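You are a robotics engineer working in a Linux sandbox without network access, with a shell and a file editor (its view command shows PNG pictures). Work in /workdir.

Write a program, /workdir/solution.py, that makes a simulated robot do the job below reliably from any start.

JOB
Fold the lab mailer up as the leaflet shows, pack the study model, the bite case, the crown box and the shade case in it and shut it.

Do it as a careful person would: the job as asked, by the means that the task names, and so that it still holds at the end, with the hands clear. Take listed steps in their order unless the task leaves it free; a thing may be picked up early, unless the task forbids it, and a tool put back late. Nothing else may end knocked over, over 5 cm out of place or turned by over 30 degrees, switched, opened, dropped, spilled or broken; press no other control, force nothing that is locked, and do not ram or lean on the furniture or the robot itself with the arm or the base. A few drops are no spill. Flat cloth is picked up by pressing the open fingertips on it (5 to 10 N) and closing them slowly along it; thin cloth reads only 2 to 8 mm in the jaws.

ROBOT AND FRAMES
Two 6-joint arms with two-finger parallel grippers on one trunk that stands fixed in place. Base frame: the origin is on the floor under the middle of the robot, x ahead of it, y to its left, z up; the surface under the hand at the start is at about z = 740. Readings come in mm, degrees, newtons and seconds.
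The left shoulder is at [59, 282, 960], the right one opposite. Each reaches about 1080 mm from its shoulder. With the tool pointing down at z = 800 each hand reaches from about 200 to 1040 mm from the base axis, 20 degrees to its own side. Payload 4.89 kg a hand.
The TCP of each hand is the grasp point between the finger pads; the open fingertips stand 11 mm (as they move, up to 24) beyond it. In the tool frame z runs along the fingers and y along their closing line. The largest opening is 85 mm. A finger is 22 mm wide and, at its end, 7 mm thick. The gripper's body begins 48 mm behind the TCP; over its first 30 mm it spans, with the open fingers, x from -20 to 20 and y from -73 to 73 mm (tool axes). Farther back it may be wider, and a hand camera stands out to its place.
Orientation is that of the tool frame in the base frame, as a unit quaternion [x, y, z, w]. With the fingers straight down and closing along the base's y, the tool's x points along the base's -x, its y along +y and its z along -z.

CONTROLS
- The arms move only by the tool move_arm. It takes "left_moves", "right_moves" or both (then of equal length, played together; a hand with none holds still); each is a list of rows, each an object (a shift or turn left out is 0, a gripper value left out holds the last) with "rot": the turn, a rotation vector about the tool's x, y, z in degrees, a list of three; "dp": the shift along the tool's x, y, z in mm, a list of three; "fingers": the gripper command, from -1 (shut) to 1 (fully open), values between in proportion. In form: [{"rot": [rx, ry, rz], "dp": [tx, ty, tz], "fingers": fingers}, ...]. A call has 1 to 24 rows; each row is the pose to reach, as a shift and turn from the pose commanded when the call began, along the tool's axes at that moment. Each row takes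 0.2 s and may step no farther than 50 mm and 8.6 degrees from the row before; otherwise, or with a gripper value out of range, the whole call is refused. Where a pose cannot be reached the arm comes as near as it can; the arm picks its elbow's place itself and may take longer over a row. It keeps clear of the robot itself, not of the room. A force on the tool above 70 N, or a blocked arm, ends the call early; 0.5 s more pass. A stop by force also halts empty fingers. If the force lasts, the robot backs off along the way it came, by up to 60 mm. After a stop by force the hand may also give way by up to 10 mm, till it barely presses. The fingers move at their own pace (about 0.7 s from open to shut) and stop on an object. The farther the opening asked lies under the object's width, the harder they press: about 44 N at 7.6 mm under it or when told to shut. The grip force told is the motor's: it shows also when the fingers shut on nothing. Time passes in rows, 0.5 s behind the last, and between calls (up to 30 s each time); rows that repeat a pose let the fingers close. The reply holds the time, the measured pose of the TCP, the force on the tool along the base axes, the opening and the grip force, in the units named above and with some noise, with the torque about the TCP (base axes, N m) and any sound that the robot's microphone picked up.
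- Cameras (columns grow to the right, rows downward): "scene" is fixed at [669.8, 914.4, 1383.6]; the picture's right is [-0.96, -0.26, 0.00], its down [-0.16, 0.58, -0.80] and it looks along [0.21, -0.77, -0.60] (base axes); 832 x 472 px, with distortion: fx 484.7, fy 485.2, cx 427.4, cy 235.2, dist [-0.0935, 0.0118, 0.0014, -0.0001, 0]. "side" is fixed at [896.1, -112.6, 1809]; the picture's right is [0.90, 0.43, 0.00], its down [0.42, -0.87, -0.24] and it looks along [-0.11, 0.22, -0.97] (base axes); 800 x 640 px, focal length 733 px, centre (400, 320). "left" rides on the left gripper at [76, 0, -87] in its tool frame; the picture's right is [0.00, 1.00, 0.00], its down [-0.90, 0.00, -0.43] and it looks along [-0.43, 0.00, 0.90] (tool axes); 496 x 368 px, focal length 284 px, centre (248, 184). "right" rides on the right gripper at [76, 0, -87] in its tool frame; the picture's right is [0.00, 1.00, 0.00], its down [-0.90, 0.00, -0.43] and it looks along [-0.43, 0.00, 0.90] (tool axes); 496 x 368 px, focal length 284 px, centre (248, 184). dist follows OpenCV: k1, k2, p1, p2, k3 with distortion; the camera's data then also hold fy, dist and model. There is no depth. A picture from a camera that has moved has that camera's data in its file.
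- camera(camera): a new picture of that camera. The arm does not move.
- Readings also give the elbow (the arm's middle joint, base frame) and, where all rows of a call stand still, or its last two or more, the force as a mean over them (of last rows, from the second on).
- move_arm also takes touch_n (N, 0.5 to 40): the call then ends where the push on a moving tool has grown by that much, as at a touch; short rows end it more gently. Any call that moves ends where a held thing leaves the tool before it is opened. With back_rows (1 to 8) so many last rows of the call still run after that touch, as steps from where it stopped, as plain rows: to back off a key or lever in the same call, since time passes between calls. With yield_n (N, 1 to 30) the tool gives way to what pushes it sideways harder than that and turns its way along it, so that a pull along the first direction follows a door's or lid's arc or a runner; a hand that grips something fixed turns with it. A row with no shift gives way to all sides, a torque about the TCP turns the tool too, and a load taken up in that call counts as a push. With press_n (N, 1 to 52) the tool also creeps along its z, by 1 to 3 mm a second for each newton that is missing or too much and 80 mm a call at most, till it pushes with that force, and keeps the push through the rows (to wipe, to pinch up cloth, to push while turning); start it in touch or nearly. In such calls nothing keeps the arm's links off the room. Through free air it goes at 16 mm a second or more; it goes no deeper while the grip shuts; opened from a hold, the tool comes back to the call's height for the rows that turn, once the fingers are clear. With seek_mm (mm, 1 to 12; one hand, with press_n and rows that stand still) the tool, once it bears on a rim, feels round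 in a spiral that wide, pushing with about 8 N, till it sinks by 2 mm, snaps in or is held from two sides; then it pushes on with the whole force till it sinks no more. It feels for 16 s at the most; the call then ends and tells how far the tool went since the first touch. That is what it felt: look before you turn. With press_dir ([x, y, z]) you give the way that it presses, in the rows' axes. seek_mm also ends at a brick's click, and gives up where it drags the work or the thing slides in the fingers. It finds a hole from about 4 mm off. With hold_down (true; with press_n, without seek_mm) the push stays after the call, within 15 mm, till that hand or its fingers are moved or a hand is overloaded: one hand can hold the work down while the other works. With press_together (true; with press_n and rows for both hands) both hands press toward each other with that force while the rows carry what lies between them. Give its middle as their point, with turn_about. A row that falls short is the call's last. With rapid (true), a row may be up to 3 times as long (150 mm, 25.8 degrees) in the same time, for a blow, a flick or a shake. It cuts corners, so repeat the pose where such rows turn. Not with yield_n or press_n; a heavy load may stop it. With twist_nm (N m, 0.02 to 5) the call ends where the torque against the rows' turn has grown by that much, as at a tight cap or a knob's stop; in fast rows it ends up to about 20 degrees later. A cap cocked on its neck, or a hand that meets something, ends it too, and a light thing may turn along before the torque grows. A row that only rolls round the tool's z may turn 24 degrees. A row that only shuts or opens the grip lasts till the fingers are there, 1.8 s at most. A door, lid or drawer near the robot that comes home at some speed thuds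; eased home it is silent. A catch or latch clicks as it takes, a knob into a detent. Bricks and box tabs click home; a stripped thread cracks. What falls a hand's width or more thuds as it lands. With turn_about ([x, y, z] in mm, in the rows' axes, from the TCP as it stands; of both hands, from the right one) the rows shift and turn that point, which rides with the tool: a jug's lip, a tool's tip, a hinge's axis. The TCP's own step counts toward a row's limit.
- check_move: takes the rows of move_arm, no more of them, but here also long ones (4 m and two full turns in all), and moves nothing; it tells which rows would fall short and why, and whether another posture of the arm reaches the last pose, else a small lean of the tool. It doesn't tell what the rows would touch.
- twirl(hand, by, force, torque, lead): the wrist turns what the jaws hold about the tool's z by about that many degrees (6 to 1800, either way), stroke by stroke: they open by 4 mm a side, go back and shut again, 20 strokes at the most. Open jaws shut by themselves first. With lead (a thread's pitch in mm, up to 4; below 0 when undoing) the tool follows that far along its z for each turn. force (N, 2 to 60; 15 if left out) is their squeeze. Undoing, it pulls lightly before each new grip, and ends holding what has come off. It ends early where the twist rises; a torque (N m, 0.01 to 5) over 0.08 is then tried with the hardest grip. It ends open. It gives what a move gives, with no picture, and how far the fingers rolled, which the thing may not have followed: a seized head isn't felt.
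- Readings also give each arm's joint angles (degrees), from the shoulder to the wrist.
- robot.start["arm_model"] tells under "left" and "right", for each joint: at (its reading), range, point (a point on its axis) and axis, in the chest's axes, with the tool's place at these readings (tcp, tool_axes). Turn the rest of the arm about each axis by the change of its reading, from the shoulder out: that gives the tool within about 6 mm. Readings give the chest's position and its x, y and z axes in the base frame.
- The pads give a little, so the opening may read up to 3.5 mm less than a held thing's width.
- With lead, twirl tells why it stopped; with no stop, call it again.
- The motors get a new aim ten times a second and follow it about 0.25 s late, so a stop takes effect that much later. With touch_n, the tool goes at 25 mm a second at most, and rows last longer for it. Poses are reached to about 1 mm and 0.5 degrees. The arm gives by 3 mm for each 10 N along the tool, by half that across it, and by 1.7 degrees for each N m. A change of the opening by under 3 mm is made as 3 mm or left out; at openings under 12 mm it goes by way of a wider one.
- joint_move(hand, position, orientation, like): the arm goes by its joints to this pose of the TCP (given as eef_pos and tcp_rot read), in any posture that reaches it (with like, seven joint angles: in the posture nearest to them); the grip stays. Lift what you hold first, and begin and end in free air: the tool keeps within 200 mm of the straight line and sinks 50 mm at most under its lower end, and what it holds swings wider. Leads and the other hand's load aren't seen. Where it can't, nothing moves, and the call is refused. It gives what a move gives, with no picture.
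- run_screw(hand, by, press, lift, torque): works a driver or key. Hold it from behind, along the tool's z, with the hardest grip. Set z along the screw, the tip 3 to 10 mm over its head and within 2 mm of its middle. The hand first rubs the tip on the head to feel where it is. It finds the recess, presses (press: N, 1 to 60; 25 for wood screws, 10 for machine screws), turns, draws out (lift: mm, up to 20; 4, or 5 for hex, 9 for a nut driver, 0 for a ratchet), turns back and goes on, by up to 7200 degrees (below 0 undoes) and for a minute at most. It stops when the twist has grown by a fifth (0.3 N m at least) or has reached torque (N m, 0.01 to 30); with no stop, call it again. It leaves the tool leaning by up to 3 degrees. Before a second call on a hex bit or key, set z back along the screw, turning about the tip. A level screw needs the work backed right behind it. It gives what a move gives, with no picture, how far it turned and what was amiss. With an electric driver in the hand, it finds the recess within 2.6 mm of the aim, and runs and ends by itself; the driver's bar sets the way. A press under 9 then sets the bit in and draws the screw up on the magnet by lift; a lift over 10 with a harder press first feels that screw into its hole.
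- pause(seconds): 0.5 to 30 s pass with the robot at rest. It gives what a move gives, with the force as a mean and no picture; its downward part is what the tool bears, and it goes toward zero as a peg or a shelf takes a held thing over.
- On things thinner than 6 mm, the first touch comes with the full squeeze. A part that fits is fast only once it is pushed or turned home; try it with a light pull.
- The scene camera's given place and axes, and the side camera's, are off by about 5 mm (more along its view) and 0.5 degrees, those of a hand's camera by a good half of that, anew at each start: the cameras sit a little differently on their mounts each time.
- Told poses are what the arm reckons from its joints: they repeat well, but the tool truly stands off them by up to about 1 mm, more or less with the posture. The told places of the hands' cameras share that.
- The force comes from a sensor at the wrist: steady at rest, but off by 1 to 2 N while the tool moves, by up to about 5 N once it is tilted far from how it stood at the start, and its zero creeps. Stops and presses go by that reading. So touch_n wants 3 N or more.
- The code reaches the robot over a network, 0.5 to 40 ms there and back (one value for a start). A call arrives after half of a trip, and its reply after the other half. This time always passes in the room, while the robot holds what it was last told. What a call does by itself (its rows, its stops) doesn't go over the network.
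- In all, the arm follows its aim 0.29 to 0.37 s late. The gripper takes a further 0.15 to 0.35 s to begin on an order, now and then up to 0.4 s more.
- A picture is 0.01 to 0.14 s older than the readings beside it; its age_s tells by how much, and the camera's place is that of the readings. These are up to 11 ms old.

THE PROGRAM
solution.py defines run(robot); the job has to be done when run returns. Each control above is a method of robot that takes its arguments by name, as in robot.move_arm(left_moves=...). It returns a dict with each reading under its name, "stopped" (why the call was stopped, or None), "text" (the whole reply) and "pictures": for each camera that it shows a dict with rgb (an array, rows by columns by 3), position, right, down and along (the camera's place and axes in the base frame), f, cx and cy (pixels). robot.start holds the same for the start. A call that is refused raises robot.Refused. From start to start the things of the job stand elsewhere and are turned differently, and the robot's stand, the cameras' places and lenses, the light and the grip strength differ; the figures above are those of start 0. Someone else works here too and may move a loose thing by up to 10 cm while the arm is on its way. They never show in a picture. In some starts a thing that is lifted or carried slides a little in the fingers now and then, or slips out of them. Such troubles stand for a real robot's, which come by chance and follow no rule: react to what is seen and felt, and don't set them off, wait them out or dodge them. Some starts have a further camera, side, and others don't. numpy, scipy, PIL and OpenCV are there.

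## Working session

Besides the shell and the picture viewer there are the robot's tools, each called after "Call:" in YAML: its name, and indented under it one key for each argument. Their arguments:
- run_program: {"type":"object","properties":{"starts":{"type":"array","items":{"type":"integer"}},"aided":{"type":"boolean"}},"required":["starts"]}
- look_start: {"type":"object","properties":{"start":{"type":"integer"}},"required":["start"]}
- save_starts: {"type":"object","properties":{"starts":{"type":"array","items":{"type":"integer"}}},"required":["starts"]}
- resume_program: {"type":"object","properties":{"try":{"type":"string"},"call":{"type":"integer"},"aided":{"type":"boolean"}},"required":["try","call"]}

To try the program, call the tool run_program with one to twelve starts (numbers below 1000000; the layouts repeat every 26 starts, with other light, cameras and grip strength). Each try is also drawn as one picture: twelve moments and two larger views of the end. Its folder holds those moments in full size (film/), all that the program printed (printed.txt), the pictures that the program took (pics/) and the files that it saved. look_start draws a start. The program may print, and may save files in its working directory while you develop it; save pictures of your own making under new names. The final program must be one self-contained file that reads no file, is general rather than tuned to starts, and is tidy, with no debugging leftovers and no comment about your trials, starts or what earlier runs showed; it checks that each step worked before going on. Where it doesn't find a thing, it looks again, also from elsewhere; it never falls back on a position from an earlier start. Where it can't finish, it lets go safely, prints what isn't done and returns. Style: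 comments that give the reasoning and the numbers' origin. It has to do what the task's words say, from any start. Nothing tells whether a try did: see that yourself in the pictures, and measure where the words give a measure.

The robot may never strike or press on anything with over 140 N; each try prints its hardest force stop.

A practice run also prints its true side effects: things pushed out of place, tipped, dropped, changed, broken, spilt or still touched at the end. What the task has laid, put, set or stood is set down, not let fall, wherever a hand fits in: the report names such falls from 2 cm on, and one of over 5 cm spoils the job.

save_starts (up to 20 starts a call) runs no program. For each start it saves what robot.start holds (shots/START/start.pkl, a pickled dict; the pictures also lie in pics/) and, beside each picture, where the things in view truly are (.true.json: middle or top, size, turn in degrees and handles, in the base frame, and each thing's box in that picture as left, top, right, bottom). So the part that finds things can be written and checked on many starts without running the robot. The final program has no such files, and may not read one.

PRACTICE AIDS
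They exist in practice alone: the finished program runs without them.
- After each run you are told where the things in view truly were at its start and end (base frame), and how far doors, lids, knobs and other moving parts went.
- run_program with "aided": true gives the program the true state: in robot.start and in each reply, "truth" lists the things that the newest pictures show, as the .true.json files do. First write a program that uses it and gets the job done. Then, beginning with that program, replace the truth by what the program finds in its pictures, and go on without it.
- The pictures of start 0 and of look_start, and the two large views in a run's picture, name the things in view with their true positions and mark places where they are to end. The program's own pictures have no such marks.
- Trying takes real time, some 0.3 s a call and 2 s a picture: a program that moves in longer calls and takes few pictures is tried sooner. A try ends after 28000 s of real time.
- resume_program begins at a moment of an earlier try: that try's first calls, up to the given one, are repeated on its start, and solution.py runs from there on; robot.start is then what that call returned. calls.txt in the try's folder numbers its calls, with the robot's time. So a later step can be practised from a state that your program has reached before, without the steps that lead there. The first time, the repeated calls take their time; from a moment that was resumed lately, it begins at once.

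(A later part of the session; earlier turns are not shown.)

View /workdir/runs/065_start183/film.png

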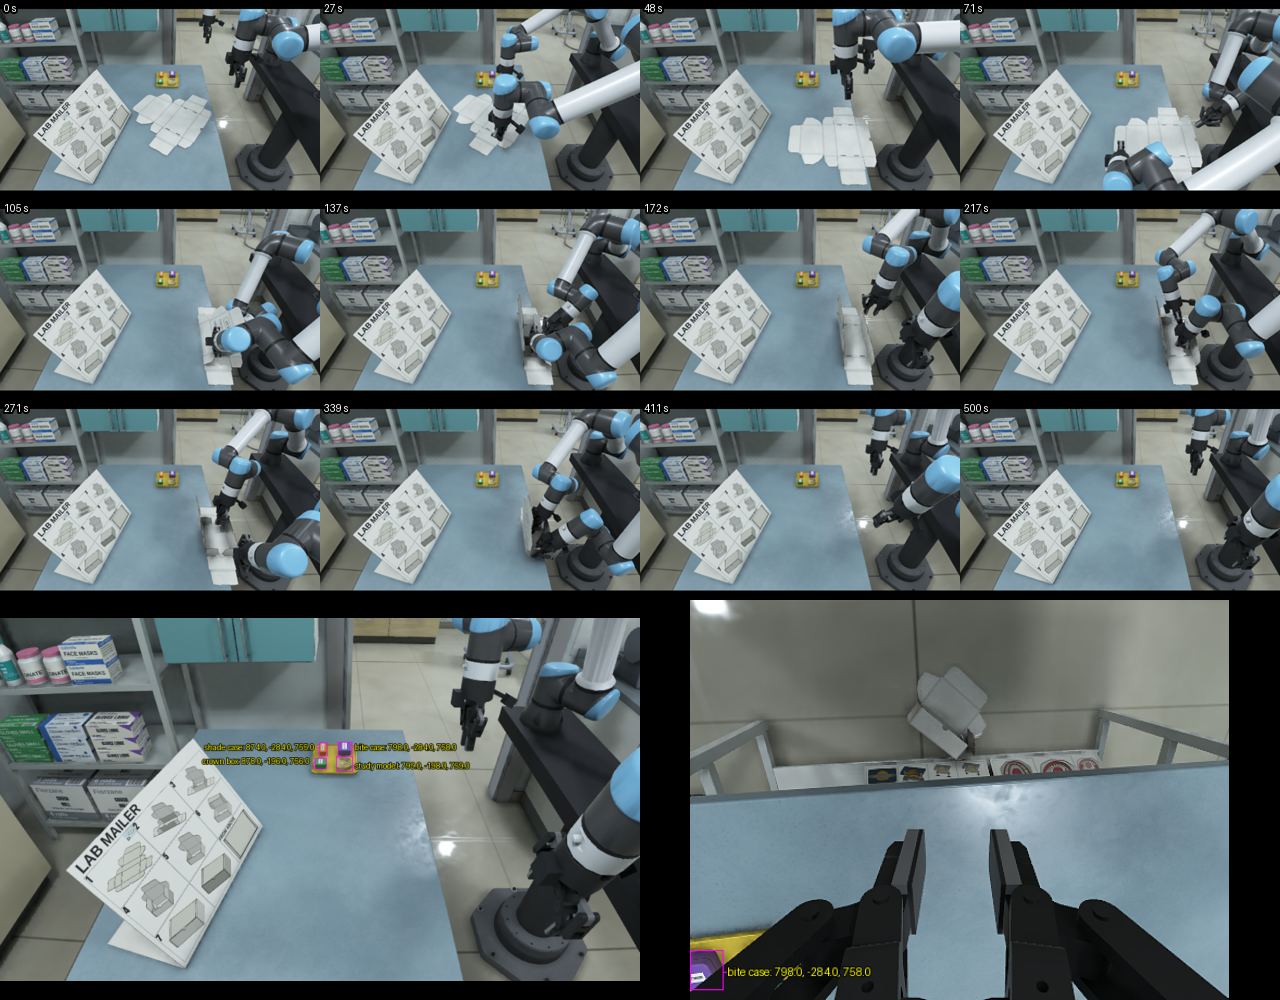

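```bash
cd /workdir && cat src/e_fold.py
```

```text
# ------------------------------------------------------------------- folding
# All of this is in the box frame. A crease springs back to 0.6 of the angle it was held at for a
# while (0.53 after a brief fold), so each panel is taken far past the place where it is to stand.
# The paths follow from the blank's measures above. The wrist's angles change along them so that
# the hand's body and its camera clear the table, the standing panels and the other hand.

# Corners of the shut fingers, seen from their tips: 22 by 9 mm at the end, with a thicker backing
# from 6.5 mm on and the links from 38 mm on.
FINGERS = np.array([(i * x, j * y, -back) for back in range(46) for i in (1, -1) for j in (1, -1)
                    for x, y in ((11, 4.4), (7.5, np.interp(back, [0, 6.5, 8.5], [4.4, 10, 12])), (17, 13))
                    if x < 17 or back >= 38])


def hands(s):
    """The hand on side s, and the other."""
    return SIDE[s], SIDE[-s]


def from_side(s, pitch, lean=0):
    """Fingers that come from side s and point down by pitch; lean swings the wrist to the front."""
    return turn(X, lean) @ axes([-s * cos(pitch), 0, -sin(pitch)], -Y)


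def from_front(pitch, yaw):
    """Fingers that come from the front and the right, with the camera hanging below the table's edge."""
    return turn(UP, yaw) @ axes([0, cos(pitch), -sin(pitch)], -UP)


def from_above(s, lean=0, tilt=0):
    """Fingers that point down and close along y; the wrist leans to the front and tilts to side s."""
    return turn(X, lean) @ axes([-s * sin(tilt), 0, -cos(tilt)], s * X)


def swing(a, flat, toward):
    """For a panel turned by a from the direction flat toward another: the way along it, and its outer normal."""
    return cos(a) * flat + sin(a) * toward, sin(a) * flat - cos(a) * toward


def ride(point, normal, outward, depth, R):
    """The shut fingers' pose when they just touch a panel's face with their tips over a point of it.

    The panel ends depth beyond that point in the direction outward, so only that much of them counts.
    """
    corners = FINGERS @ R.T
    corners = corners[corners @ outward <= depth]
    return tip(point + normal * (HALF_CARD - (corners @ normal).min()), R)


def standing(x, y, z, R):
    """The shut fingers' pose with their tips over (x, y) and their lowest corner at z."""
    return tip([x, y, z - (FINGERS @ R[2]).min()], R)


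def hold_base(rig, hand, x, y, R):
    """Holds the base down with 35 N, of which friction makes more than any crease's push."""
    T = standing(x, y, 5.5, R)
    rig.go({hand: [(shift(T, (114 - T[2, 3]) * UP), 0), shift(T, 15 * UP), T]})
    rig.press(hand, 35)


def behind_back_wall(a):
    """The left finger starts far out on the lid, where the lever is long, and ends on the wall for the over-fold."""
    along, normal = swing(a, Y, UP)
    x, lever = np.interp(a, [85, 115], [-66, -48]), np.interp(a, [20, 85, 115, 132], [188, 182, 80, 56])
    R = from_side(-1, np.interp(a, [30, 80], [37, 55]), np.interp(a, [40, 80, 115, 135], [0, -22, -10, 0]))
    return ride([x, 56.5, HALF_CARD] + lever * along, normal, -X, 16.5, R)


def fold_back_wall(rig, confirm, edge):
    """The right hand tips the blank over the table's edge (at y = edge), so that the left gets under the lid."""
    def seesaw(a):
        lever = 102 + edge
        return tip([25, edge - lever * cos(a), 3 - lever * sin(a)], from_front(29, 22), (11, 0, 24))

    under = tip([-66, 244, 7], from_side(-1, 37))
    rig.go({"left": (shift(under, [-45, 0, 70]), 0), "right": (shift(seesaw(0), 60 * UP), 0)}, hold=2)
    confirm()
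    rig.go({"left": shift(under, -45 * X), "right": shift(seesaw(0), 4 * UP)})
    rig.go({"right": [seesaw(a) for a in span(0, 13, 2)]}, hold=2)
    rig.go({"left": under}, step=15)
    rig.go({"right": [seesaw(a) for a in span(13, -7, 3)]})
    # The holder lies low and rolled to one side, to let the wall and the lid pass over it. It bears
    # 28 mm inside the table's edge, which gives it more than twice the crease's moment.
    holder = standing(-40, -1, 5.5, from_front(29, 22) @ turn(UP, 30))
    rig.go({"right": [shift(holder, [0, -30, 30]), shift(holder, 12 * UP), holder]}, step=20)
    rig.press("right", 35)
    rig.go({"left": [behind_back_wall(a) for a in [*span(14, 70, 6), *span(75, 146, 5)]]}, hold=2)
    rig.wait(15)
    rig.go({"left": [behind_back_wall(a) for a in span(146, 70, 10)] + [shift(behind_back_wall(70), -60 * X)]})


def fold_front_wall(rig, confirm):
    def behind(a):
        along, normal = swing(a, -Y, UP)
        R = from_front(np.interp(a, [70, 135], [28, 45]), np.interp(a, [0, 40], [28, 25]))
        return ride([-24, -56.5, HALF_CARD] + 48 * along, normal, along, 13, R)

    before = shift(behind(-5), [18, -26, 0])
    rig.go({"left": (tip([-126, -80, 170], from_side(-1, 55)), 0), "right": (shift(before, 70 * UP), 0)}, hold=2)
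    confirm()
    hold_base(rig, "left", 14, 12, from_side(-1, 44))
    rig.go({"right": shift(before, 25 * UP)})
    rig.feel({"right": [before, behind(-5)]})
    rig.go({"right": [behind(a) for a in span(-5, 149, 7)]}, hold=2)
    rig.wait(15)
    rig.go({"right": [behind(a) for a in span(149, 70, 12)] + [shift(behind(70), [0, -30, 40])]})


def fold_ear(rig, s, t):
    """Folds the ear on side s of the back (t = 1) or front (t = -1) wall right over, against the wall's inside."""
    upward, outside = swing(85, t * Y, UP)

    def behind(a):
        along, normal = swing(a, s * X, -outside)
        r = np.interp(a, [60, 90, 130], [42, 38, 42])
        lean = np.interp(a, [0, 90, 170], [-15, 12, 26] if t > 0 else [15, 0, -24])
        R = from_side(s, np.interp(a, [40, 100, 170], [47, 56, 72]), lean)
        T = ride([s * 95, t * 56.5, HALF_CARD] + r * along + 13 * upward, normal, along, 53.5 - r, R)
        return shift(T, UP * max(0, standing(0, 0, 7, R)[2, 3] - T[2, 3]))

    hand, start = SIDE[s], shift(behind(0), t * 26 * Y)
    rig.go({hand: [shift(start, [s * 45, 0, 45]), shift(start, [s * 28, 0, 8]), start]})
    rig.go({hand: [behind(a) for a in [*span(0, 90, 9), *span(98, 168 if t > 0 else 163, 8)]]}, hold=3)
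    rig.wait(2)
    rig.go({hand: [behind(a) for a in span(160, 70, 14)] + [shift(behind(70), [s * 40, 0, 50])]})


def fold_ears(rig, confirm, s):
    near, far = hands(s)
    rig.go({near: (tip([s * 190, -60, 130], from_side(s, 55)), 0),
            far: (tip([-s * 60, -20, 110], from_side(-s, 88, 10)), 0)}, hold=2)
    confirm()
    hold_base(rig, far, -s * 35, 5, from_side(-s, 82, 10))
    fold_ear(rig, s, 1)
    fold_ear(rig, s, -1)


def raise_walls(rig, start):
    """Folding the ears lets the walls sag, and the first side wall only rolls over ears that stand within
    9 degrees of square. Open fingertips in the dip between the left ears' rims press both walls up again.
    The back one, which carries the lid, also needs a push from behind."""
    def on_ears(a, height, slack):
        along, normal = swing(a, Y, UP)
        _, y, z = [0, 56.5, HALF_CARD] + 48.3 * along - 44 * normal
        return spread([-99, 0, z + height], from_above(-1, 5, 12), 2 * y - 3 + slack)

    rig.go({"left": [shift(rig.at("left"), 40 * UP), on_ears(start, 40, 4), on_ears(start, 6, 4)]})
    rig.go({"left": on_ears(start, -2, 4)}, step=4, hold=1)
    rig.go({"left": [on_ears(a, np.interp(a, [70, 90], [-2, -3]), np.interp(a, [70, 90], [4, -2]))
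                     for a in span(start, 90, 2)]}, hold=3)
    round_wing = [(tip([-195, -10, 130], from_side(-1, 55)), 0), shift(behind_back_wall(start - 6), -130 * X)]
    rig.go({"left": [on_ears(90, 50, 0), shift(on_ears(90, 70, 0)[0], -95 * X), *round_wing]})
    rig.go({"left": [behind_back_wall(a) for a in span(start - 6, 93, 3)]}, hold=3)
    rig.go({"left": [behind_back_wall(a) for a in span(93, start - 6, 8)] + round_wing[::-1]})


def roll_side(rig, confirm, s, box):
    """Stands a side wall up, rolls its inner half over the ears and presses it down until its tabs click."""
    near, far = hands(s)

    def under(a):
        # The finger starts at the front, where the flap hangs over the table's edge.
        along, normal = swing(a, s * X, UP)
        r = np.interp(a, [25, 90], [114, 106])
        pitch, lean = np.interp(a, [20, 90], [35, 25]), np.interp(a, [30, 90], [0, 9])
        R = turn(UP, np.interp(a, [5, 40], [-s * 12, 0])) @ from_side(s, pitch, lean)
        return ride([s * 98.3, np.interp(a, [15, 70], [-44, 0]), HALF_CARD] + r * along, normal, along, 127 - r, R)

    def one_jaw(which, point, pitch, opening):
        """The waypoint with the tip of the inner (which = 1) or outer (-1) finger at (x, z) = point."""
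        jaw = (0, which * s * opening / 2, reach(opening))
        return tip([s * point[0], 0, point[1]], from_side(s, pitch, 9), jaw), opening

    def over(b):
        along, normal = swing(b, UP, -X)
        return one_jaw(1, ([98.3, 0, 62.4] + 45 * along + 3 * normal)[::2], np.interp(b, [0, 60], [25, 48]), 52)

    def astride(z, opening, t=1):
        """The outer finger stays behind the outer wall. At t = 1 the leaning hand's palm meets the roll's top."""
        return spread([s * (100.5 - max(opening, 11) / 2), 42 * t, z], from_side(s, 90, 9 + 30 * t), opening)

    rig.go({near: (tip([s * 190, -60, 130], from_side(s, 55)), 0),
            far: (tip([-s * 60, 0, 110], from_side(-s, 88, 14)), 0)}, hold=2)
    confirm()
    # The holder stands between the working hand's room and the far side's ears, or its roll.
    hold_base(rig, far, 2 - s * 35, 20, from_side(-s, 83, 17))
    if box[f"{near} wall top"] + box[f"{near} inner wall"] > 70:
        # A wall that is curled already, but has not caught, is gathered from above.
        rig.go({near: [one_jaw(-1, (118, z), 90, 60) for z in (130, 90)]})
        rig.feel({near: one_jaw(-1, (118, 48), 90, 60)})
    else:
        if near == "left" and box["left outer wall"] < 20:
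            raise_walls(rig, min(70, box["back wall"] - 2, box["front wall"] - 2))
        beside = shift(under(-4), s * 35 * X)
        rig.go({near: [(shift(beside, 90 * UP), 0), shift(beside, 25 * UP)]})
        rig.feel({near: [beside, under(-4)]})
        rig.go({near: [under(a) for a in span(-4, 94, 6)]})
        # The jaws open without letting the wall go: the inner finger then bends the flap in, while
        # the outer one comes down behind the outer wall.
        rig.go({near: [one_jaw(1, (100, 107.4), 25, opening) for opening in span(4, 52, 8)]}, hold=2)
        rig.go({near: [over(b) for b in span(0, 60, 7)]})
        rig.go({near: [one_jaw(-1, (100.5, 48), pitch, 52) for pitch in span(50, 90, 6)]})
    rig.go({near: [one_jaw(-1, (100.5, 48 - 18 * t), 90, 52 - 16 * t) for t in span(0, 1, 0.25)]}, step=6)
    rig.go({near: [astride(30 - 11 * t, 36 - 8 * t, t) for t in span(0, 1, 0.2)]})
    clicks = rig.clicks
    for _ in range(5):
        # The palm makes room for the rising roll, but stands still before the jaws grip it: a pull
        # on the wall would lever the base up against the holder.
        rig.go({near: [astride(min(19 + 14 * t, 26), 28 - 26 * t) for t in np.linspace(0, 1, 7)]}, hold=3)
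        rig.go({near: astride(17, 6)}, step=6)
        rig.press(near, 42, stay=False)
        rig.go({near: astride(25, 6)}, step=6)
        if rig.clicks > clicks:
            break
        rig.go({near: astride(19, 28)}, hold=2)
    # A roll that has not caught would jam in half-open jaws.
    rig.go({near: 60}, hold=1)
    rig.go({near: shift(rig.at(near), 70 * UP)})
    if rig.clicks == clicks:
        raise Trouble("the side wall's tabs have not caught")


# The top of the upright back wall, and the lengths of lid and tuck flap.
LID_CREASE, LID, TUCK = np.array([0, 56.5, 62.3]), 109.6, 55.7


def on_lid(a, along):
    """A point on the outside of the lid when it has shut by a."""
    way, normal = swing(a, UP, -Y)
    return LID_CREASE + along * way + HALF_CARD * normal


def on_tuck(a, t, along):
    """A point on the outside of the tuck flap, which is bent by t."""
    way, normal = swing(a + t, UP, -Y)
    return LID_CREASE + LID * swing(a, UP, -Y)[0] + along * way + HALF_CARD * normal


def fold_wing(rig, s):
    """Sweeps a wing in with the back finger of the open jaws and pinches it flat on the lid. Returns the way out."""
    def front_jaw(x, y, opening):
        return spread([s * x, y + opening / 2, 128], from_above(s, 0, 76), opening)

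    def behind(a):
        r, gap = np.interp(a, [60, 120], [38, 42]), np.interp(a, [0, 50, 90, 120], [13.4, 6, 2, -1])
        return front_jaw(87 + r * cos(a) + HALF_CARD * sin(a), 56.5 - r * sin(a) + gap, 54)

    hand = SIDE[s]
    rig.go({hand: [front_jaw(200, -30, 54), front_jaw(200, 85, 54), front_jaw(125, 85, 54)]})
    rig.go({hand: [behind(a) for a in span(-5, 124, 8)]})
    rig.go({hand: [front_jaw(62, 22 + 31 * t, 54 - 48 * t) for t in span(0, 1, 0.2)] + [0]}, hold=3)
    return [front_jaw(x, 22, 62) for x in (62, 120, 180)]


def fold_lid_flaps(rig, confirm, box):
    """Wings and tuck flap. One hand always pinches the lid, since the box is too light to stand a push up there."""
    R = from_above(-1)

    def behind(t):
        return spread(on_tuck(0, t, 40) + [20, -25, 0], R, 50)

    y = 56.5 - 28 * sin(box["tuck flap"])
    rig.go({"left": [spread([-130, 0, 270], R, 70), spread([20, y, 270], R, 70)],
            "right": spread([200, -40, 170], from_above(1, 0, 50), 54)}, hold=2)
    confirm()
    rig.go({"left": [tip([20, y, 185], R), tip([20, 56.5, 160], R)]})
    rig.go({"left": 0}, hold=2)
    if not rig.holds("left"):
        raise Trouble("the lid is not between the fingers")
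    right_out = fold_wing(rig, 1)
    rig.go({"left": 50}, hold=1)
    rig.go({"left": spread([20, 56.5, 212], R, 50)})
    rig.go({"left": [behind(t) for t in span(0, 108, 9)]}, hold=2)
    rig.go({"left": [behind(t) for t in span(108, 48, 20)]
            + [spread([20, -10, 260], R, 50), spread([-200, -30, 240], from_above(-1, 0, 40), 54)]})
    left_out = fold_wing(rig, -1)
    rig.wait(2)
    rig.go({"left": 62, "right": 62}, hold=2)
    rig.go({"left": left_out, "right": right_out})


def ease_lid(rig, box):
    """Bends the lid's crease so that it rests at about 30 degrees, where the jaws can span lid and tuck flap."""
    def push(a):
        along, normal = swing(a, UP, -Y)
        return ride(LID_CREASE + 92 * along, normal, along, 19, from_above(-1))

    def lift(a, offset=0):
        """The front finger's pad lies against the end of the tuck flap."""
        R = from_above(-1, np.interp(a, [0, 55], [15, 40]))
        return tip(on_tuck(a, box["tuck flap"], TUCK) + offset, R, (0, -35, reach(70) - 18)), 70

    if box["lid"] < 38:
        rig.go({"left": [push(a) for a in span(-10, 62, 6)]}, hold=2)
        way_out = [push(a) for a in span(62, 26, 12)]
    else:
        rig.go({"left": [lift(box["lid"], (0, -35, 80)), lift(box["lid"], (0, -30, 0))]})
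        rig.go({"left": [lift(a) for a in span(box["lid"], 0, 5)]}, step=15, hold=3)
        way_out = [*(lift(a) for a in span(0, 40, 8)), lift(40, (0, -30, 0)), lift(40, (0, -30, 70))]
    rig.go({"left": [*way_out, spread([0, 0, 205], from_above(-1), 64)]})


def tuck_in(rig):
    """Spans lid and tuck flap, squeezes the flap in and lowers its end behind the front wall."""
    def span_both(a, t, on_flap, on_top, slack=0):
        """Front finger on the flap and back finger on the lid, each that far from the crease between them."""
        back = on_lid(a, LID - on_top)
        across = back - on_tuck(a, t, on_flap)
        opening = np.linalg.norm(across) + slack
        lean = np.degrees(np.arctan2(across[2], across[1]))
        return spread(back - unit(across) * opening / 2, from_above(-1, lean), opening)

    # The back finger sets the lid's angle first, so that the front one lands on the flap and not before its end.
    first, opening = span_both(30, 35, 44, 16)
    rig.go({"left": [(shift(first, [0, 15, 25]), opening), first, *(span_both(37, t, 44, 16) for t in (35, 48, 60))]},
           step=10)
    # The flap must be bent before the lid passes 60 degrees, or its end lands on the front wall.
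    # It lags 12 degrees behind the fingertips, which are aimed further by as much.
    rig.go({"left": [span_both(37 + 15 * k, 60 + 63 * k, 44 - 4 * k, 16 + 20 * k) for k in span(0, 1, 0.1)]}, hold=2)
    rig.go({"left": [span_both(a, 123, np.interp(a, [55, 68], [40, 28]), np.interp(a, [55, 65], [36, 40]))
                     for a in span(52, 68, 2)]}, hold=1)
    rig.go({"left": span_both(68, 123, 28, 40, 22)}, hold=1)


def shut_lid(rig, confirm, box):
    """The right hand holds the box down by its side wall. The left tucks the flap in and presses the lid home."""
    def on_roll(x, z):
        # At this slope the fingers' upper corners clear the passing lid by 2 mm, and the forearm the table by 20.
        return tip([x, -14, z], axes([-cos(17), 0, -sin(17)], UP), (-11, 0, reach(48))), 48

    def back_jaw(a, height=0):
        R = from_above(-1, np.interp(a, [68, 86], [18, 6]))
        return spread(on_lid(a, np.interp(a, [68, 86], [70, 80])) - 31 * R[:, 1] + height * UP, R, 62)

    rig.go({"right": spread([175, 10, 150], from_side(1, 25), 48),
            "left": spread([-180, 20, 260], from_above(-1, 0, 30), 0)}, hold=2)
    confirm()
    rig.go({"right": [on_roll(150, 110), on_roll(97, 85), on_roll(97, 67)],
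            "left": spread([0, 90, 240], from_above(-1), 0)})
    rig.press("right", 25)
    if box["lid"] <= TUCKED:
        ease_lid(rig, box)
        tuck_in(rig)
    else:
        rig.go({"left": [back_jaw(70, height) for height in (80, 20, 10)]})
    rig.go({"left": [back_jaw(a) for a in span(70, 87, 3)]}, hold=1)
    rig.press("left", 12, stay=False)
    rig.wait(10)
    rig.go({"left": shift(rig.at("left"), 40 * UP)}, step=6)
    rig.go({"left": shift(rig.at("left"), [-100, 0, 100])})
    rig.go({"right": shift(rig.at("right"), [60, 0, 60])})
```

```bash
cd /workdir && cat src/c_rig.py; ls runs/065_start183/pics; cat mk.sh
```

```text
# -------------------------------------------------------------------- moving

DOWN = axes(-UP, -X)
# The upright axes of the arms' first joints (from arm_model), as x + iy.
SHOULDERS = {"left": 60 + 420j, "right": 60 - 420j}


def tip(p, R, point=(0, 0, reach(0))):
    """The tool pose that puts a point of the tool (the shut fingertips, unless told) at p."""
    return pose(np.asarray(p, float) - R @ point, R)


def spread(p, R, opening):
    """The waypoint at which the open fingertips stand on either side of p."""
    return tip(p, R, (0, 0, reach(opening))), opening


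def viewpoint(target, distance, yaw=0, pitch=0, off_axis=17):
    """The tool pose from which the camera sees the target off_axis from the fingers' direction.

    17 degrees is the middle of the part of the picture that the fingers leave free.
    """
    R = turn(UP, yaw) @ turn(-Y, pitch) @ DOWN
    return tip(target, R, (76 - distance * sin(off_axis), 0, distance * cos(off_axis) - 87))


class Rig:
    """The two arms. Poses are given in self.frame; a waypoint is a pose, an opening, or a pair of both."""

    def __init__(self, robot):
        self.robot, self.reading = robot, robot.start
        self.frame = np.eye(4)
        self.aim = {hand: self.measured(hand) for hand in HANDS}
        self.opening = {hand: self.width(hand) for hand in HANDS}
        self.cameras = {hand: Camera() for hand in HANDS}
        self.pressing = set()
        self.carrying = False
        self.clicks = 0

    def measured(self, hand):
        return pose(self.reading[hand + "_eef_pos"], Rotation.from_quat(self.reading[hand + "_tcp_rot"]).as_matrix())

    def width(self, hand):
        return self.reading[hand + "_grip_width"]

    def holds(self, hand):
        return self.reading[hand + "_grasp_force"] > 8 and self.width(hand) > 1.5

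    def at(self, hand):
        return np.linalg.inv(self.frame) @ self.aim[hand]

    def reachable(self, hand, T):
        """T, drawn toward the shoulder as far as the arm's length demands at the wrist's height."""
        wrist = apply(self.frame @ T, (0, 0, -250))
        out = complex(*wrist[:2]) - SHOULDERS[hand]
        excess = abs(out) - np.interp(wrist[2], [1020, 1150, 1250, 1350], [905, 885, 858, 812])
        back = -out / abs(out) * max(0, excess)
        return shift(T, (back.real, back.imag, 0) @ self.frame[:3, :3])

    def rows(self, hand, path):
        """A path as rows of move_arm. An opening is sent only once, as each new order may reopen the jaws."""
        start, rows = np.linalg.inv(self.aim[hand]), []
        for T, opening in path:
            step = start @ T
            rows.append({"dp": step[:3, 3].tolist(),
                         "rot": Rotation.from_matrix(step[:3, :3]).as_rotvec(degrees=True).tolist()})
            if abs(opening - self.opening[hand]) > 0.01:
                rows[-1]["fingers"] = float(np.clip(opening / 42.5 - 1, -1, 1))
            self.aim[hand], self.opening[hand] = T, opening
        return rows

    def play(self, paths, **options):
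        """Runs paths of (pose in the base frame, opening), one pair a row. Tells whether a touch ended them."""
        while all(paths.values()):
            moves = {hand + "_moves": self.rows(hand, path[:24]) for hand, path in paths.items()}
            self.reading = self.robot.move_arm(**moves, **options)
            text, why, done = self.reading["text"], self.reading["stopped"] or "", 24
            self.clicks += len(re.findall(r"heard:.*click", text))
            short = [float(n) for pair in re.findall(r"short by ([\d.]+) mm and ([\d.]+) deg", text) for n in pair]
            if why or short or "press_n" in options:
                self.aim.update({hand: self.measured(hand) for hand in paths})
            if max(short, default=0) > 8:
                raise Trouble("a pose is out of the arm's reach")
            if "as much as was asked" in why:
                return True
            if "left the tool" in why and not self.carrying:
                # Card leaves the jaws by design. The arm runs two rows behind; the rest of the path
                # goes on from there, with its openings sent anew.
                done = max(1, int(re.search(r"row (\d+)", why)[1]) - 2)
                self.opening.update({hand: -1 for hand, path in paths.items() if path[done:]})
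            elif why:
                raise Trouble(f"the arm {why}")
            paths = {hand: path[done:] for hand, path in paths.items()}
        return False

    def go(self, ways, step=40, hold=0, **options):
        """Takes each hand through its waypoints, by at most step mm and 8 degrees a row; hold rows follow at rest."""
        for hand in self.pressing & set(ways):
            # Under a press the arm has given by up to 15 mm, so its aim lies that much lower than it stands.
            self.pressing.remove(hand)
            self.play({hand: [(shift(self.aim[hand], z * UP), self.opening[hand]) for z in (6, 12, 18, 22, 22, 22)]})
            self.aim[hand] = self.measured(hand)
        ways = {hand: way if isinstance(way, list) else [way] for hand, way in ways.items()}
        paths, last = {hand: [] for hand in ways}, {hand: (self.aim[hand], self.opening[hand]) for hand in ways}
        for k in range(max(map(len, ways.values()))):
            ahead = {hand: self.complete(way[min(k, len(way) - 1)], *last[hand]) for hand, way in ways.items()}
            n = int(max(max(apart(last[hand][0], ahead[hand][0]) / (step, 8)) for hand in ways) - 1e-6) + 1
            for hand, (T, opening) in ahead.items():
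                paths[hand] += [(between(last[hand][0], T, (i + 1) / n), opening) for i in range(n)]
            last = ahead
        return self.play({hand: path + [last[hand]] * hold for hand, path in paths.items()}, **options)

    def complete(self, waypoint, T, opening):
        if isinstance(waypoint, tuple):
            return self.frame @ waypoint[0], waypoint[1]
        return (T, waypoint) if np.isscalar(waypoint) else (self.frame @ waypoint, opening)

    def feel(self, ways, step=5):
        """Goes slowly where nothing should be in the way, and stops if something is."""
        if self.go(ways, step, touch_n=8):
            raise Trouble("a finger met something on its way down")

    def press(self, hand, force, stay=True):
        """Presses straight down; with stay, until that hand is moved again."""
        if stay:
            self.pressing.add(hand)
        self.play({hand: [(self.aim[hand], self.opening[hand])] * 4}, press_n=force, hold_down=stay,
                  press_dir=(-UP @ self.aim[hand][:3, :3]).tolist())

    def wait(self, seconds):
        self.reading = self.robot.pause(seconds=seconds)

    def picture(self, hand):
        shot = self.robot.camera(camera=hand)["pictures"][hand]
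        return Picture(shot, self.cameras[hand], self.measured(hand), self.width(hand))

    def look(self, hand, T):
        """A picture with open fingers from a pose in the base frame."""
        self.go({hand: (self.reachable(hand, np.linalg.inv(self.frame) @ T), 85)}, hold=2)
        self.aim[hand] = self.measured(hand)
        return self.picture(hand)
000_left.json
000_left.png
000_right.json
000_right.png
000_scene.json
000_scene.png
000_side.json
000_side.png
003_left.json
003_left.png
004_right.json
004_right.png
007_left.json
007_left.png
009_left.json
009_left.png
013_right.json
013_right.png
016_right.json
016_right.png
020_left.json
020_left.png
021_right.json
021_right.png
035_left.json
035_left.png
038_left.json
038_left.png
039_right.json
039_right.png
051_left.json
051_left.png
055_left.json
055_left.png
056_right.json
056_right.png
077_left.json
077_left.png
080_left.json
080_left.png
081_right.json
081_right.png
098_left.json
098_left.png
102_left.json
102_left.png
103_right.json
103_right.png
114_left.json
114_left.png
118_left.json
118_left.png
119_right.json
119_right.png
137_left.json
137_left.png
140_left.json
140_left.png
141_right.json
141_right.png
159_left.json
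159_left.png
162_left.json
162_left.png
163_right.json
163_right.png
194_left.json
194_left.png
197_left.json
197_left.png
198_right.json
198_right.png
219_left.json
219_left.png
222_left.json
222_left.png
225_left.json
225_left.png
228_left.json
228_left.png
#!/bin/bash
cd /workdir; (cat src/*.py; for f in "$@"; do cat dev/$f.py; done) > solution.py; python -m py_compile solution.py
```

```bash
cd /workdir && cat src/g_job.py; cat src/d_slide.py
```

```text
# ------------------------------------------------------------------- the job

# Middles of the table's patches that one picture covers, in the order in which they are searched.
LOOKOUTS = {"left": [(770, 230), (770, 0), (770, 460)],
            "right": [(760, -170), (680, 40), (880, 0), (880, -330), (680, -380)]}


class Job:
    def __init__(self, robot):
        self.rig = Rig(robot)
        self.box = dict(FLAT, x=690, y=150)
        self.edge = self.tray = None
        self.doubted = None

    # ---- looking

    def clear(self):
        """Takes both hands up and out to the sides."""
        rig = self.rig
        rig.frame = lying((np.clip(self.box["x"], 580, 690), np.clip(self.box["y"], 100, 300), -90))
        low = [hand for hand in HANDS if rig.at(hand)[2, 3] < 200]
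        if low:
            rig.go({hand: rig.reachable(hand, shift(rig.at(hand), 70 * UP)) for hand in low})
        rig.go({SIDE[s]: tip([s * 230, -90, 230], from_side(s, 80)) for s in SIDE})

    def study_table(self):
        """Finds the blank, the table's edge and the tray, and learns from the blank how both cameras sit."""
        rig = self.rig
        for lookout in LOOKOUTS["left"]:
            rig.go({"right": viewpoint((*LOOKOUTS["right"][0], TABLE), 400)})
            pictures = [rig.look("left", viewpoint((*lookout, TABLE), 440)), rig.picture("right")]
            self.box = search_card(pictures, FLAT)
            middle = apply(lying(place_of(self.box)), (0, 50, 0))
            # Views with the wrist turned tell a camera's error from the blank's place.
            for offset, yaw in ((60 * Y, -70), (-40 * X, 60)):
                pictures.append(rig.look("left", viewpoint(middle + offset, 360, yaw)))
            rig.go({"left": pose((600, 400, 960), DOWN)})
            for x, y, yaw in ((780, 60, 90), (740, 40, -30)):
                pictures.append(rig.look("right", viewpoint((x, y, TABLE), 360, yaw)))
            self.box = fit(CardView, pictures, self.box, dict(x=30, y=30, yaw=10), (12, 10, 8, 5, 3, 2, 2),
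                           calibrate=True)
            if min(score(CardView, [picture], self.box) for picture in pictures[2:]) > 0.6:
                break
            for camera in rig.cameras.values():
                camera.error[:] = 0
        else:
            raise Trouble("the flat mailer is nowhere to be seen")
        learn_white(pictures, self.box)
        for x, y in LOOKOUTS["right"]:
            self.edge, self.tray = find_edge(pictures), find_tray(pictures)
            if self.edge is not None and self.tray is not None:
                return
            pictures.append(rig.look("right", viewpoint((x, y, TABLE), 400, 60)))
        raise Trouble("the tray or the table's edge is nowhere to be seen")

    def survey(self, worked=(), hand="left", perhaps=None):
        """Measures the mailer's place anew, and the creases named in worked.

        perhaps holds angles that a broken-off step may or may not have left.
        """
        state, pictures = self.box, []
        guesses = [(state, {**worked, **perhaps}), ({**state, **perhaps}, worked)] if perhaps else [(state, worked)]
        middle = apply(lying(place_of(state)), (0, 50 * (state["back wall"] < 20), 30))
        self.clear()
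        for offset, distance, yaw, pitch in ((0, 380, 0, -8), (0, 390, 75 if hand == "right" else -75, 22),
                                             (60, 470, 0, 0), (-60, 470, 0, 0)):
            picture = self.rig.look(hand, viewpoint(middle + offset * Y, distance, yaw, pitch))
            pictures.append(picture)
            # All pictures together measure best; the last alone, if the mailer has been moved meanwhile.
            for these, search in ((pictures, False), (pictures, True), ([picture], True)):
                found = max((measure_mailer(these, *guess, search) for guess in guesses),
                            key=lambda measured: score(CardView, these, measured))
                # Chance edges confirm about half of a wrong fit's marks; a near thing calls for a second view.
                if score(CardView, these, found) > (0.67 if pictures[1:] else 0.72):
                    self.box = found
                    return
        raise Trouble("the mailer is nowhere to be seen as it should be")

    def confirm(self, seen=None):
        """Makes sure that the hovering hands see a thing, or else the mailer, where it was measured."""
        View, state, cameras = (ThingView, seen, ["right"]) if seen else (CardView, self.box, HANDS)
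        # If an alarm was followed by the same measure from overhead, that outweighs these poorer views.
        doubted, self.doubted = self.doubted, None
        if doubted and same_place(state, doubted):
            return
        pictures = [self.rig.picture(hand) for hand in cameras]
        now = fit(View, pictures, state, dict(x=10, y=10), (12, 8, 5))
        if not same_place(state, now) or score(View, pictures, now, 4) < 0.57:
            self.doubted = state
            raise Trouble(f"the {state.get('name', 'mailer')} may have been moved")

    def attempt(self, act, *args):
        """Runs a step in the box frame, from the hands' rest. Tells whether it went through."""
        self.clear()
        self.rig.frame = lying(place_of(self.box))
        try:
            act(self.rig, *args)
            return True
        except Trouble as trouble:
            print(f"Looking again: {trouble}.")
            self.let_go()
            return False

    # ---- folding

    def bring_to_edge(self):
        """Lays the blank before the left arm with its front wall and 20 mm of its base over the edge."""
        goal, legs = np.array([self.edge + 35, 260, -90]), []
        for _ in range(9):
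            off = place_of(self.box) - goal
            off[2] = wrap(off[2])
            if (abs(off) < (4, 12, 2)).all():
                return
            if 155 * abs(sin(off[2])) - 2 < off[0] < 50 and (abs(off[1:]) < (25, 8)).all():
                places, cage = [goal + off, goal], PUSHER
            else:
                if not legs or (abs(legs[0][0][0] - goal - off) > (15, 15, 6)).any():
                    legs = plan_route(goal + off, goal + (24, 0, 0), self.edge, self.tray)
                places, cage = legs.pop(0)
            if self.attempt(carry_blank, self.confirm, [goal + off, *places[1:]], cage):
                self.box.update(zip(POSE, places[-1]))
            self.survey()
        raise Trouble("the blank would not come to the table's edge")

    def move_box(self, depth, y, leeway):
        """Slides the half-made box to y, with its middle depth inside the table's edge, unless it is there."""
        goal = np.array([self.edge + depth, y, -90])
        # Later attempts take hold on the other side of the notch, in case a packed thing is in the finger's way.
        for x in (45, 45, -25, -25, 45):
            if (abs(wrap(place_of(self.box) - goal, np.array([1e4, 1e4, 360]))) < leeway).all():
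                return
            if self.attempt(drag_box, self.confirm, self.box, goal, x):
                self.box.update(zip(POSE, goal))
            self.survey()
        raise Trouble("the box would not slide to its place")

    def fold(self, prepare, act, expected, least, latches=False):
        """Does a folding step until the pictures show the creases in least at those angles or more.

        prepare puts the mailer where the step needs it; expected holds the angles that the step
        should leave. A step that latches is done only once its click has been heard.
        """
        clicks = self.rig.clicks
        for _ in range(4):
            prepare()
            through = self.attempt(act)
            caught = latches and self.rig.clicks > clicks
            if through or caught:
                self.box.update(expected)
                self.survey(least)
            elif self.doubted:
                self.survey()
            else:
                self.survey(least, perhaps=expected)
            if caught == latches and all(self.box[name] >= angle for name, angle in least.items()):
                return
        raise Trouble("the card does not stay folded")

    def flat_at_edge(self):
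        if self.box["back wall"] < 20:
            self.bring_to_edge()

    def box_at_edge(self):
        """A finger gets under a side wall only if 40 mm of it hang over the table's edge."""
        self.move_box(17, 260, (6, 40, 3))

    def box_on_table(self):
        """Here both arms reach round the box, and it stands wholly on the table."""
        self.move_box(92, 175, (30, 30, 6))

    def fold_walls(self):
        self.fold(self.flat_at_edge, lambda rig: fold_back_wall(rig, self.confirm, self.edge - self.box["x"]),
                  {"back wall": 83}, {"back wall": 76})
        self.fold(self.flat_at_edge, lambda rig: fold_front_wall(rig, self.confirm),
                  {"front wall": 84}, {"back wall": 70, "front wall": 76})

    def fold_all_ears(self):
        for s in (1, -1):
            # An ear under 84 degrees stands in the side wall's way.
            ears = [f"{SIDE[s]} {wall} ear" for wall in ("back", "front")]
            self.fold(self.box_at_edge, lambda rig: fold_ears(rig, self.confirm, s),
                      dict.fromkeys(ears, 92), {"back wall": 60, "front wall": 60, **dict.fromkeys(ears, 85)})

    def roll_sides(self):
        for s, side in SIDE.items():
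            rolled = {"back wall": 89.5, "front wall": 89.5, f"{side} back ear": 90, f"{side} front ear": 90,
                      f"{side} outer wall": 90, f"{side} wall top": 91, f"{side} inner wall": 88}
            self.fold(self.box_at_edge, lambda rig: roll_side(rig, self.confirm, s, self.box),
                      rolled, {"back wall": 80, "front wall": 80}, latches=True)

    def fold_flaps(self):
        wings = [f"{side} lid wing" for side in HANDS]
        self.fold(self.box_on_table, lambda rig: fold_lid_flaps(rig, self.confirm, self.box),
                  {"back wall": 90, "front wall": 90, "lid": 0, **dict.fromkeys(wings, 101), "tuck flap": 52},
                  {**dict.fromkeys(wings, 88), "tuck flap": 35})

    def shut(self):
        self.fold(self.box_on_table, lambda rig: shut_lid(rig, self.confirm, self.box),
                  {"lid": 91, "tuck flap": 88}, {"lid": 87, "tuck flap": 0})

    # ---- packing

    def floor_under(self, seen):
        """The height of the box's floor, the tray's or the table, whichever a thing stands on."""
        in_tray = (abs(apply(np.linalg.inv(lying(self.tray)), (seen["x"], seen["y"], 0))[:2]) < self.tray[3:]).all()
        return TABLE + (FLOOR if in_box(seen) else 6 * in_tray)

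    def near_box(self, seen):
        """Within 250 mm of the box's middle the hand can't come down without meeting a wall or the lid."""
        return np.hypot(seen["x"] - self.box["x"], seen["y"] - self.box["y"]) < 250

    def plausible(self, seen):
        """A push or a fall leaves a thing within 190 mm of the line from tray to box; beyond is the room's clutter."""
        way, spot = (complex(*(place_of(state)[:2] - self.tray[:2])) for state in (self.box, seen))
        return abs(spot - np.clip((spot / way).real, 0, 1) * way) < 190

    def study(self, seen, picture, upset):
        """Measures a thing that a picture shows; if it may have been upset, also from two sides."""
        rig, spot, near = self.rig, (seen["x"], seen["y"], TABLE), self.near_box(seen)
        outward = np.degrees(np.angle(complex(seen["x"], seen["y"]) - SHOULDERS["right"]))
        # From straight above, the measure doesn't depend on the thing's height.
        pictures = [picture if near else rig.look("right", viewpoint(spot, 236, outward - 90, -8, 8))]
        if upset:
            views = [(420, yaw, 3) for yaw in (-50, 75)] if near else [(270, outward + yaw, 18) for yaw in (-50, 50)]
            pictures += [rig.look("right", viewpoint(spot, *view)) for view in views]
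        return search_thing(pictures, seen["name"], self.floor_under(seen), self.edge, self.box, upset)

    def find(self, name, first, upset=False):
        """Looks for a thing at the place first, round the tray, in the box and between the two."""
        self.clear()
        tray, box = self.tray[:2], place_of(self.box)[:2]
        places = [first, tray, box, (tray + box) / 2, tray - (80, 60), tray + (60, 40)]
        # A second round, from another side, gets past glare and shade, and always allows for a fall.
        for (yaw, pitch, upset), (x, y) in product(((0, -8, upset), (75, 8, True)), places):
            picture = self.rig.look("right", viewpoint((x, y, TABLE + 30), 380, yaw, pitch))
            if (moved := find_tray([picture])) is not None and np.linalg.norm(moved[:2] - tray) < 130:
                self.tray = moved
            quality, seen = search_thing([picture], name, TABLE + 4, self.edge, self.box, upset)
            if quality > 0.5 and self.plausible(seen):
                quality, seen = self.study(seen, picture, upset)
                # Another thing of a like colour confirms about half of the outline.
                if quality > 0.62 and self.plausible(seen):
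                    return seen
        raise Trouble(f"the {name} is nowhere to be seen")

    def pack(self, name):
        self.box_on_table()
        seen, upset = self.find(name, self.tray[:2]), False
        for _ in range(6):
            if self.near_box(seen) and not in_box(seen):
                # The box makes way, but no farther than the right wrist reaches over it (890 mm).
                farthest = SHOULDERS["right"].imag + np.sqrt(890 ** 2 - (self.edge + 10 - SHOULDERS["right"].real) ** 2)
                self.move_box(50, min(farthest, seen["y"] + 270), (10, 10, 6))
                seen = self.find(name, place_of(seen)[:2], upset=True)
            through = self.attempt(carry_thing, self.confirm, seen, self.box)
            upset |= not (through or self.doubted)
            self.survey(hand="right")
            seen = self.find(name, place_of(self.box if through else seen)[:2], upset)
            # What has only fallen into the box is taken up again and put in its place, if the hand gets at it.
            if through and in_box(seen):
                return
        if not in_box(seen):
            raise Trouble(f"the {name} would not go into the box")

    # ---- the whole

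    def let_go(self):
        """Opens jaws that pinch something, and draws the low hands back along their fingers."""
        rig = self.rig
        rig.frame = np.eye(4)
        for hand in HANDS:
            if rig.holds(hand):
                rig.go({hand: min(85, rig.width(hand) + (10 if rig.width(hand) > 30 else 50))}, hold=1)
            if rig.at(hand)[2, 3] < TABLE + 200:
                rig.go({hand: rig.reachable(hand, rig.at(hand) @ pose(-30 * UP))}, step=10)

    def steps(self):
        return [("find the mailer and the tray", self.study_table),
                ("fold up the back and front walls", self.fold_walls),
                ("fold in the ears", self.fold_all_ears),
                ("raise and roll the side walls", self.roll_sides),
                *[(f"pack the {name}", lambda name=name: self.pack(name)) for name in THINGS],
                ("fold the lid's wings and tuck flap", self.fold_flaps),
                ("shut the lid", self.shut)]


def run(robot):
    job = Job(robot)
    steps = job.steps()
    try:
        while steps:
            steps[0][1]()
            steps.pop(0)
        job.clear()
        print("The mailer is folded, packed and shut.")
    except Exception as trouble:
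        # Whatever stops the job, the hands must not stay on the work.
        print(f"Giving up: {trouble}. Not done: {'; '.join(title for title, _ in steps)}.")
        try:
            job.let_go()
            job.clear()
        except (Trouble, robot.Refused) as trouble:
            print(f"The hands could not be cleared: {trouble}.")


# ------------------------------------------------- bringing the blank to the edge
# Nothing gets under flat card on a bare top, so the blank is folded where it hangs over the table's
# front edge. A finger that presses on it slips, as the table grips it just as well; so two shut
# fingertips stand on the table in opposite nooks of its outline and carry it between them.

# Where a fingertip, 13 by 22 mm at the card's height, touches both rims of a nook.
NOOKS = {"front": (147.7 + 7, -58.2 - 11), "back": (147.7 + 7, 58.2 + 11), "tuck": (82.8 + 6.5, 227 + 11)}
# Pairs of (nook, side) for the left and the right hand.
CAGES = [(("front", s), (other, -s))[::k] for other in ("back", "tuck") for s in SIDE for k in (1, -1)]
# This pair only pushes toward the robot, but it stays on the table to the last and squares the blank up.
PUSHER = (("back", -1), ("back", 1))


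def nook(name, s, play=0):
    x, y = NOOKS[name]
    return np.array([s * (x + play), y + np.sign(y) * play, 0])


def placed(places, points):
    """Points of the blank (n x 2) when it lies at the places (... x 3), as x + iy."""
    x, y, yaw = np.split(places, 3, axis=-1)
    return x + 1j * y + np.exp(1j * np.radians(yaw)) * (points[:, :2] @ (1, 1j))


def plan_route(start, goal, edge, tray):
    """A way for the blank in up to three legs, as a list of (places, cage)."""
    rim = RIM_PLACE[RIM_CREASE < 0][::7]
    tips = np.array([nook(*corner, 3) for cage in CAGES for corner in cage])
    shoulders = np.array(list(SHOULDERS.values()))

    def over(excess):
        return np.maximum(excess, 0)

    def off_tray(z):
        z = (z - complex(*tray[:2])) * np.exp(-1j * np.radians(tray[2]))
        return np.maximum(abs(z.real) - tray[3], abs(z.imag) - tray[4])

    def rate(routes):
        """Each route's cost, and its best cage for each leg."""
        places = routes[:, :-1, None] + np.diff(routes, axis=1)[:, :, None] * np.linspace(0, 1, 9)[:, None]
        card = placed(places, rim)
        way = abs(np.diff(card, axis=2))
        # The blank goes a short way, keeps off the tray and the back of the table, where other
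        # things stand, and has its weight (58 mm behind the base's middle) well on the top.
        cost = 0.1 * way.sum(2).max(-1).sum(1) + 20 * over(margin - off_tray(card).min((1, 2, 3)))
        cost += 0.1 * (way * over(card.real[:, :, 1:] - edge - 400)).sum((1, 2)).max(-1)
        cost += 20 * over(edge + 45 - placed(places, 58 * Y[None]).real.min((1, 2, 3)))
        cost += 2 * over(edge - 100 - card.real.min((1, 2, 3)))
        # The fingertips stay within reach, off the tray and clear of the other arm, and one that
        # has left the top doesn't run back against its edge.
        finger = placed(places, tips).reshape(*places.shape[:3], -1, 2)
        arm, other = finger - shoulders, finger[..., ::-1] - shoulders
        gap = abs(other - np.clip((other / arm).real, 0, 1) * arm)
        bad = over(abs(arm) - 890) + over(210 - gap) + over(35 - off_tray(finger)) + over(finger.real - edge - 390)
        back = over(np.diff(finger.real, axis=2)) * (finger.real[:, :, :-1] < edge + 18)
        leg = 10 * (bad.max(2) + back.sum(2)).sum(-1)
        change = 60 * (1 - np.eye(len(CAGES)))
        total = leg[:, 0, :, None, None] + leg[:, 1, None, :, None] + leg[:, 2, None, None] + change[..., None] + change
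        choice = np.unravel_index(total.reshape(len(routes), -1).argmin(1), total.shape[1:])
        return cost + total.min((1, 2, 3)), np.transpose(choice)

    # The two places on the way are found by a random search that narrows round the best routes.
    margin = min(25, off_tray(placed(start, rim)).min())
    random, best = np.random.default_rng(0), np.linspace(start, goal, 4)[None]
    for i in range(30):
        trials = best[random.integers(len(best), size=250)]
        trials[:, 1:3] += random.normal(size=(250, 2, 3)) * (70, 70, 35) * 0.88 ** i
        routes = np.concatenate([best, trials])
        cost, cages = rate(routes)
        best = routes[np.argsort(cost)[:20]]
    cages = cages[cost.argmin()]
    cuts = [0, *np.flatnonzero(np.diff(cages)) + 1, 3]
    return [(best[0, i:j + 1], CAGES[cages[i]]) for i, j in zip(cuts, cuts[1:])]


def carry_blank(rig, confirm, places, cage):
    """Takes the blank through the places. Here and below, confirm() is a last look before the first touch."""
    rig.frame = np.eye(4)
    middle = lying((places[0] + places[-1]) / 2)
    # Each camera faces its own shoulder, so that the wrists keep within their range.
    turns = [axes(-UP, Y * np.sign(apply(np.linalg.inv(middle), (SHOULDERS[hand].real, SHOULDERS[hand].imag, 0))[1]
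                                   - nook(*corner)[1])) for hand, corner in zip(HANDS, cage)]

    def both(*steps):
        return {hand: [(lying(place) @ tip(nook(*corner, play) + z * UP, R), 0) for place, play, z in steps]
                for hand, corner, R in zip(HANDS, cage, turns)}

    # A fingertip that floats rides up on the card; aimed 1.5 mm into the table it bears on it with 3 N.
    low, play = -1.5, 0 if cage == PUSHER else 1.5
    rig.go(both((places[0], 9, 70)), hold=2)
    confirm()
    rig.go(both((places[0], 9, 12)))
    rig.go(both((places[0], 9, low)), step=4, hold=2)
    rig.go(both((places[0], play, low)), step=4)
    for a, b in zip(places, places[1:]):
        rig.go(both(*[(p, play, low) for p in np.linspace(a, b, int(abs(b - a)[2] / 3) + 2)[1:]]), step=10)
    rig.go(both((places[-1], play, low), (places[-1], play + 4, 0), (places[-1], play + 4, 60)), step=20)


def drag_box(rig, confirm, box, goal, x):
    """Pinches the front wall x from its notch, and slides the box to another place."""
    grip = panel_frames(box)[NUMBER["front wall"]] @ tip((x, -96, 0), axes(Y, X))
    moved = lying(goal) @ np.linalg.inv(lying(place_of(box))) @ grip
    rig.frame = np.eye(4)
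    rig.go({"right": (shift(grip, 90 * UP), 36)}, hold=2)
    confirm()
    rig.go({"right": shift(grip, 25 * UP)})
    rig.feel({"right": grip})
    rig.go({"right": 0}, hold=2)
    if not rig.holds("right"):
        raise Trouble("the front wall is not between the fingers")
    rig.go({"right": moved}, step=12, hold=1)
    rig.go({"right": 36}, hold=1)
    rig.go({"right": shift(rig.at("right"), 50 * UP)})
```

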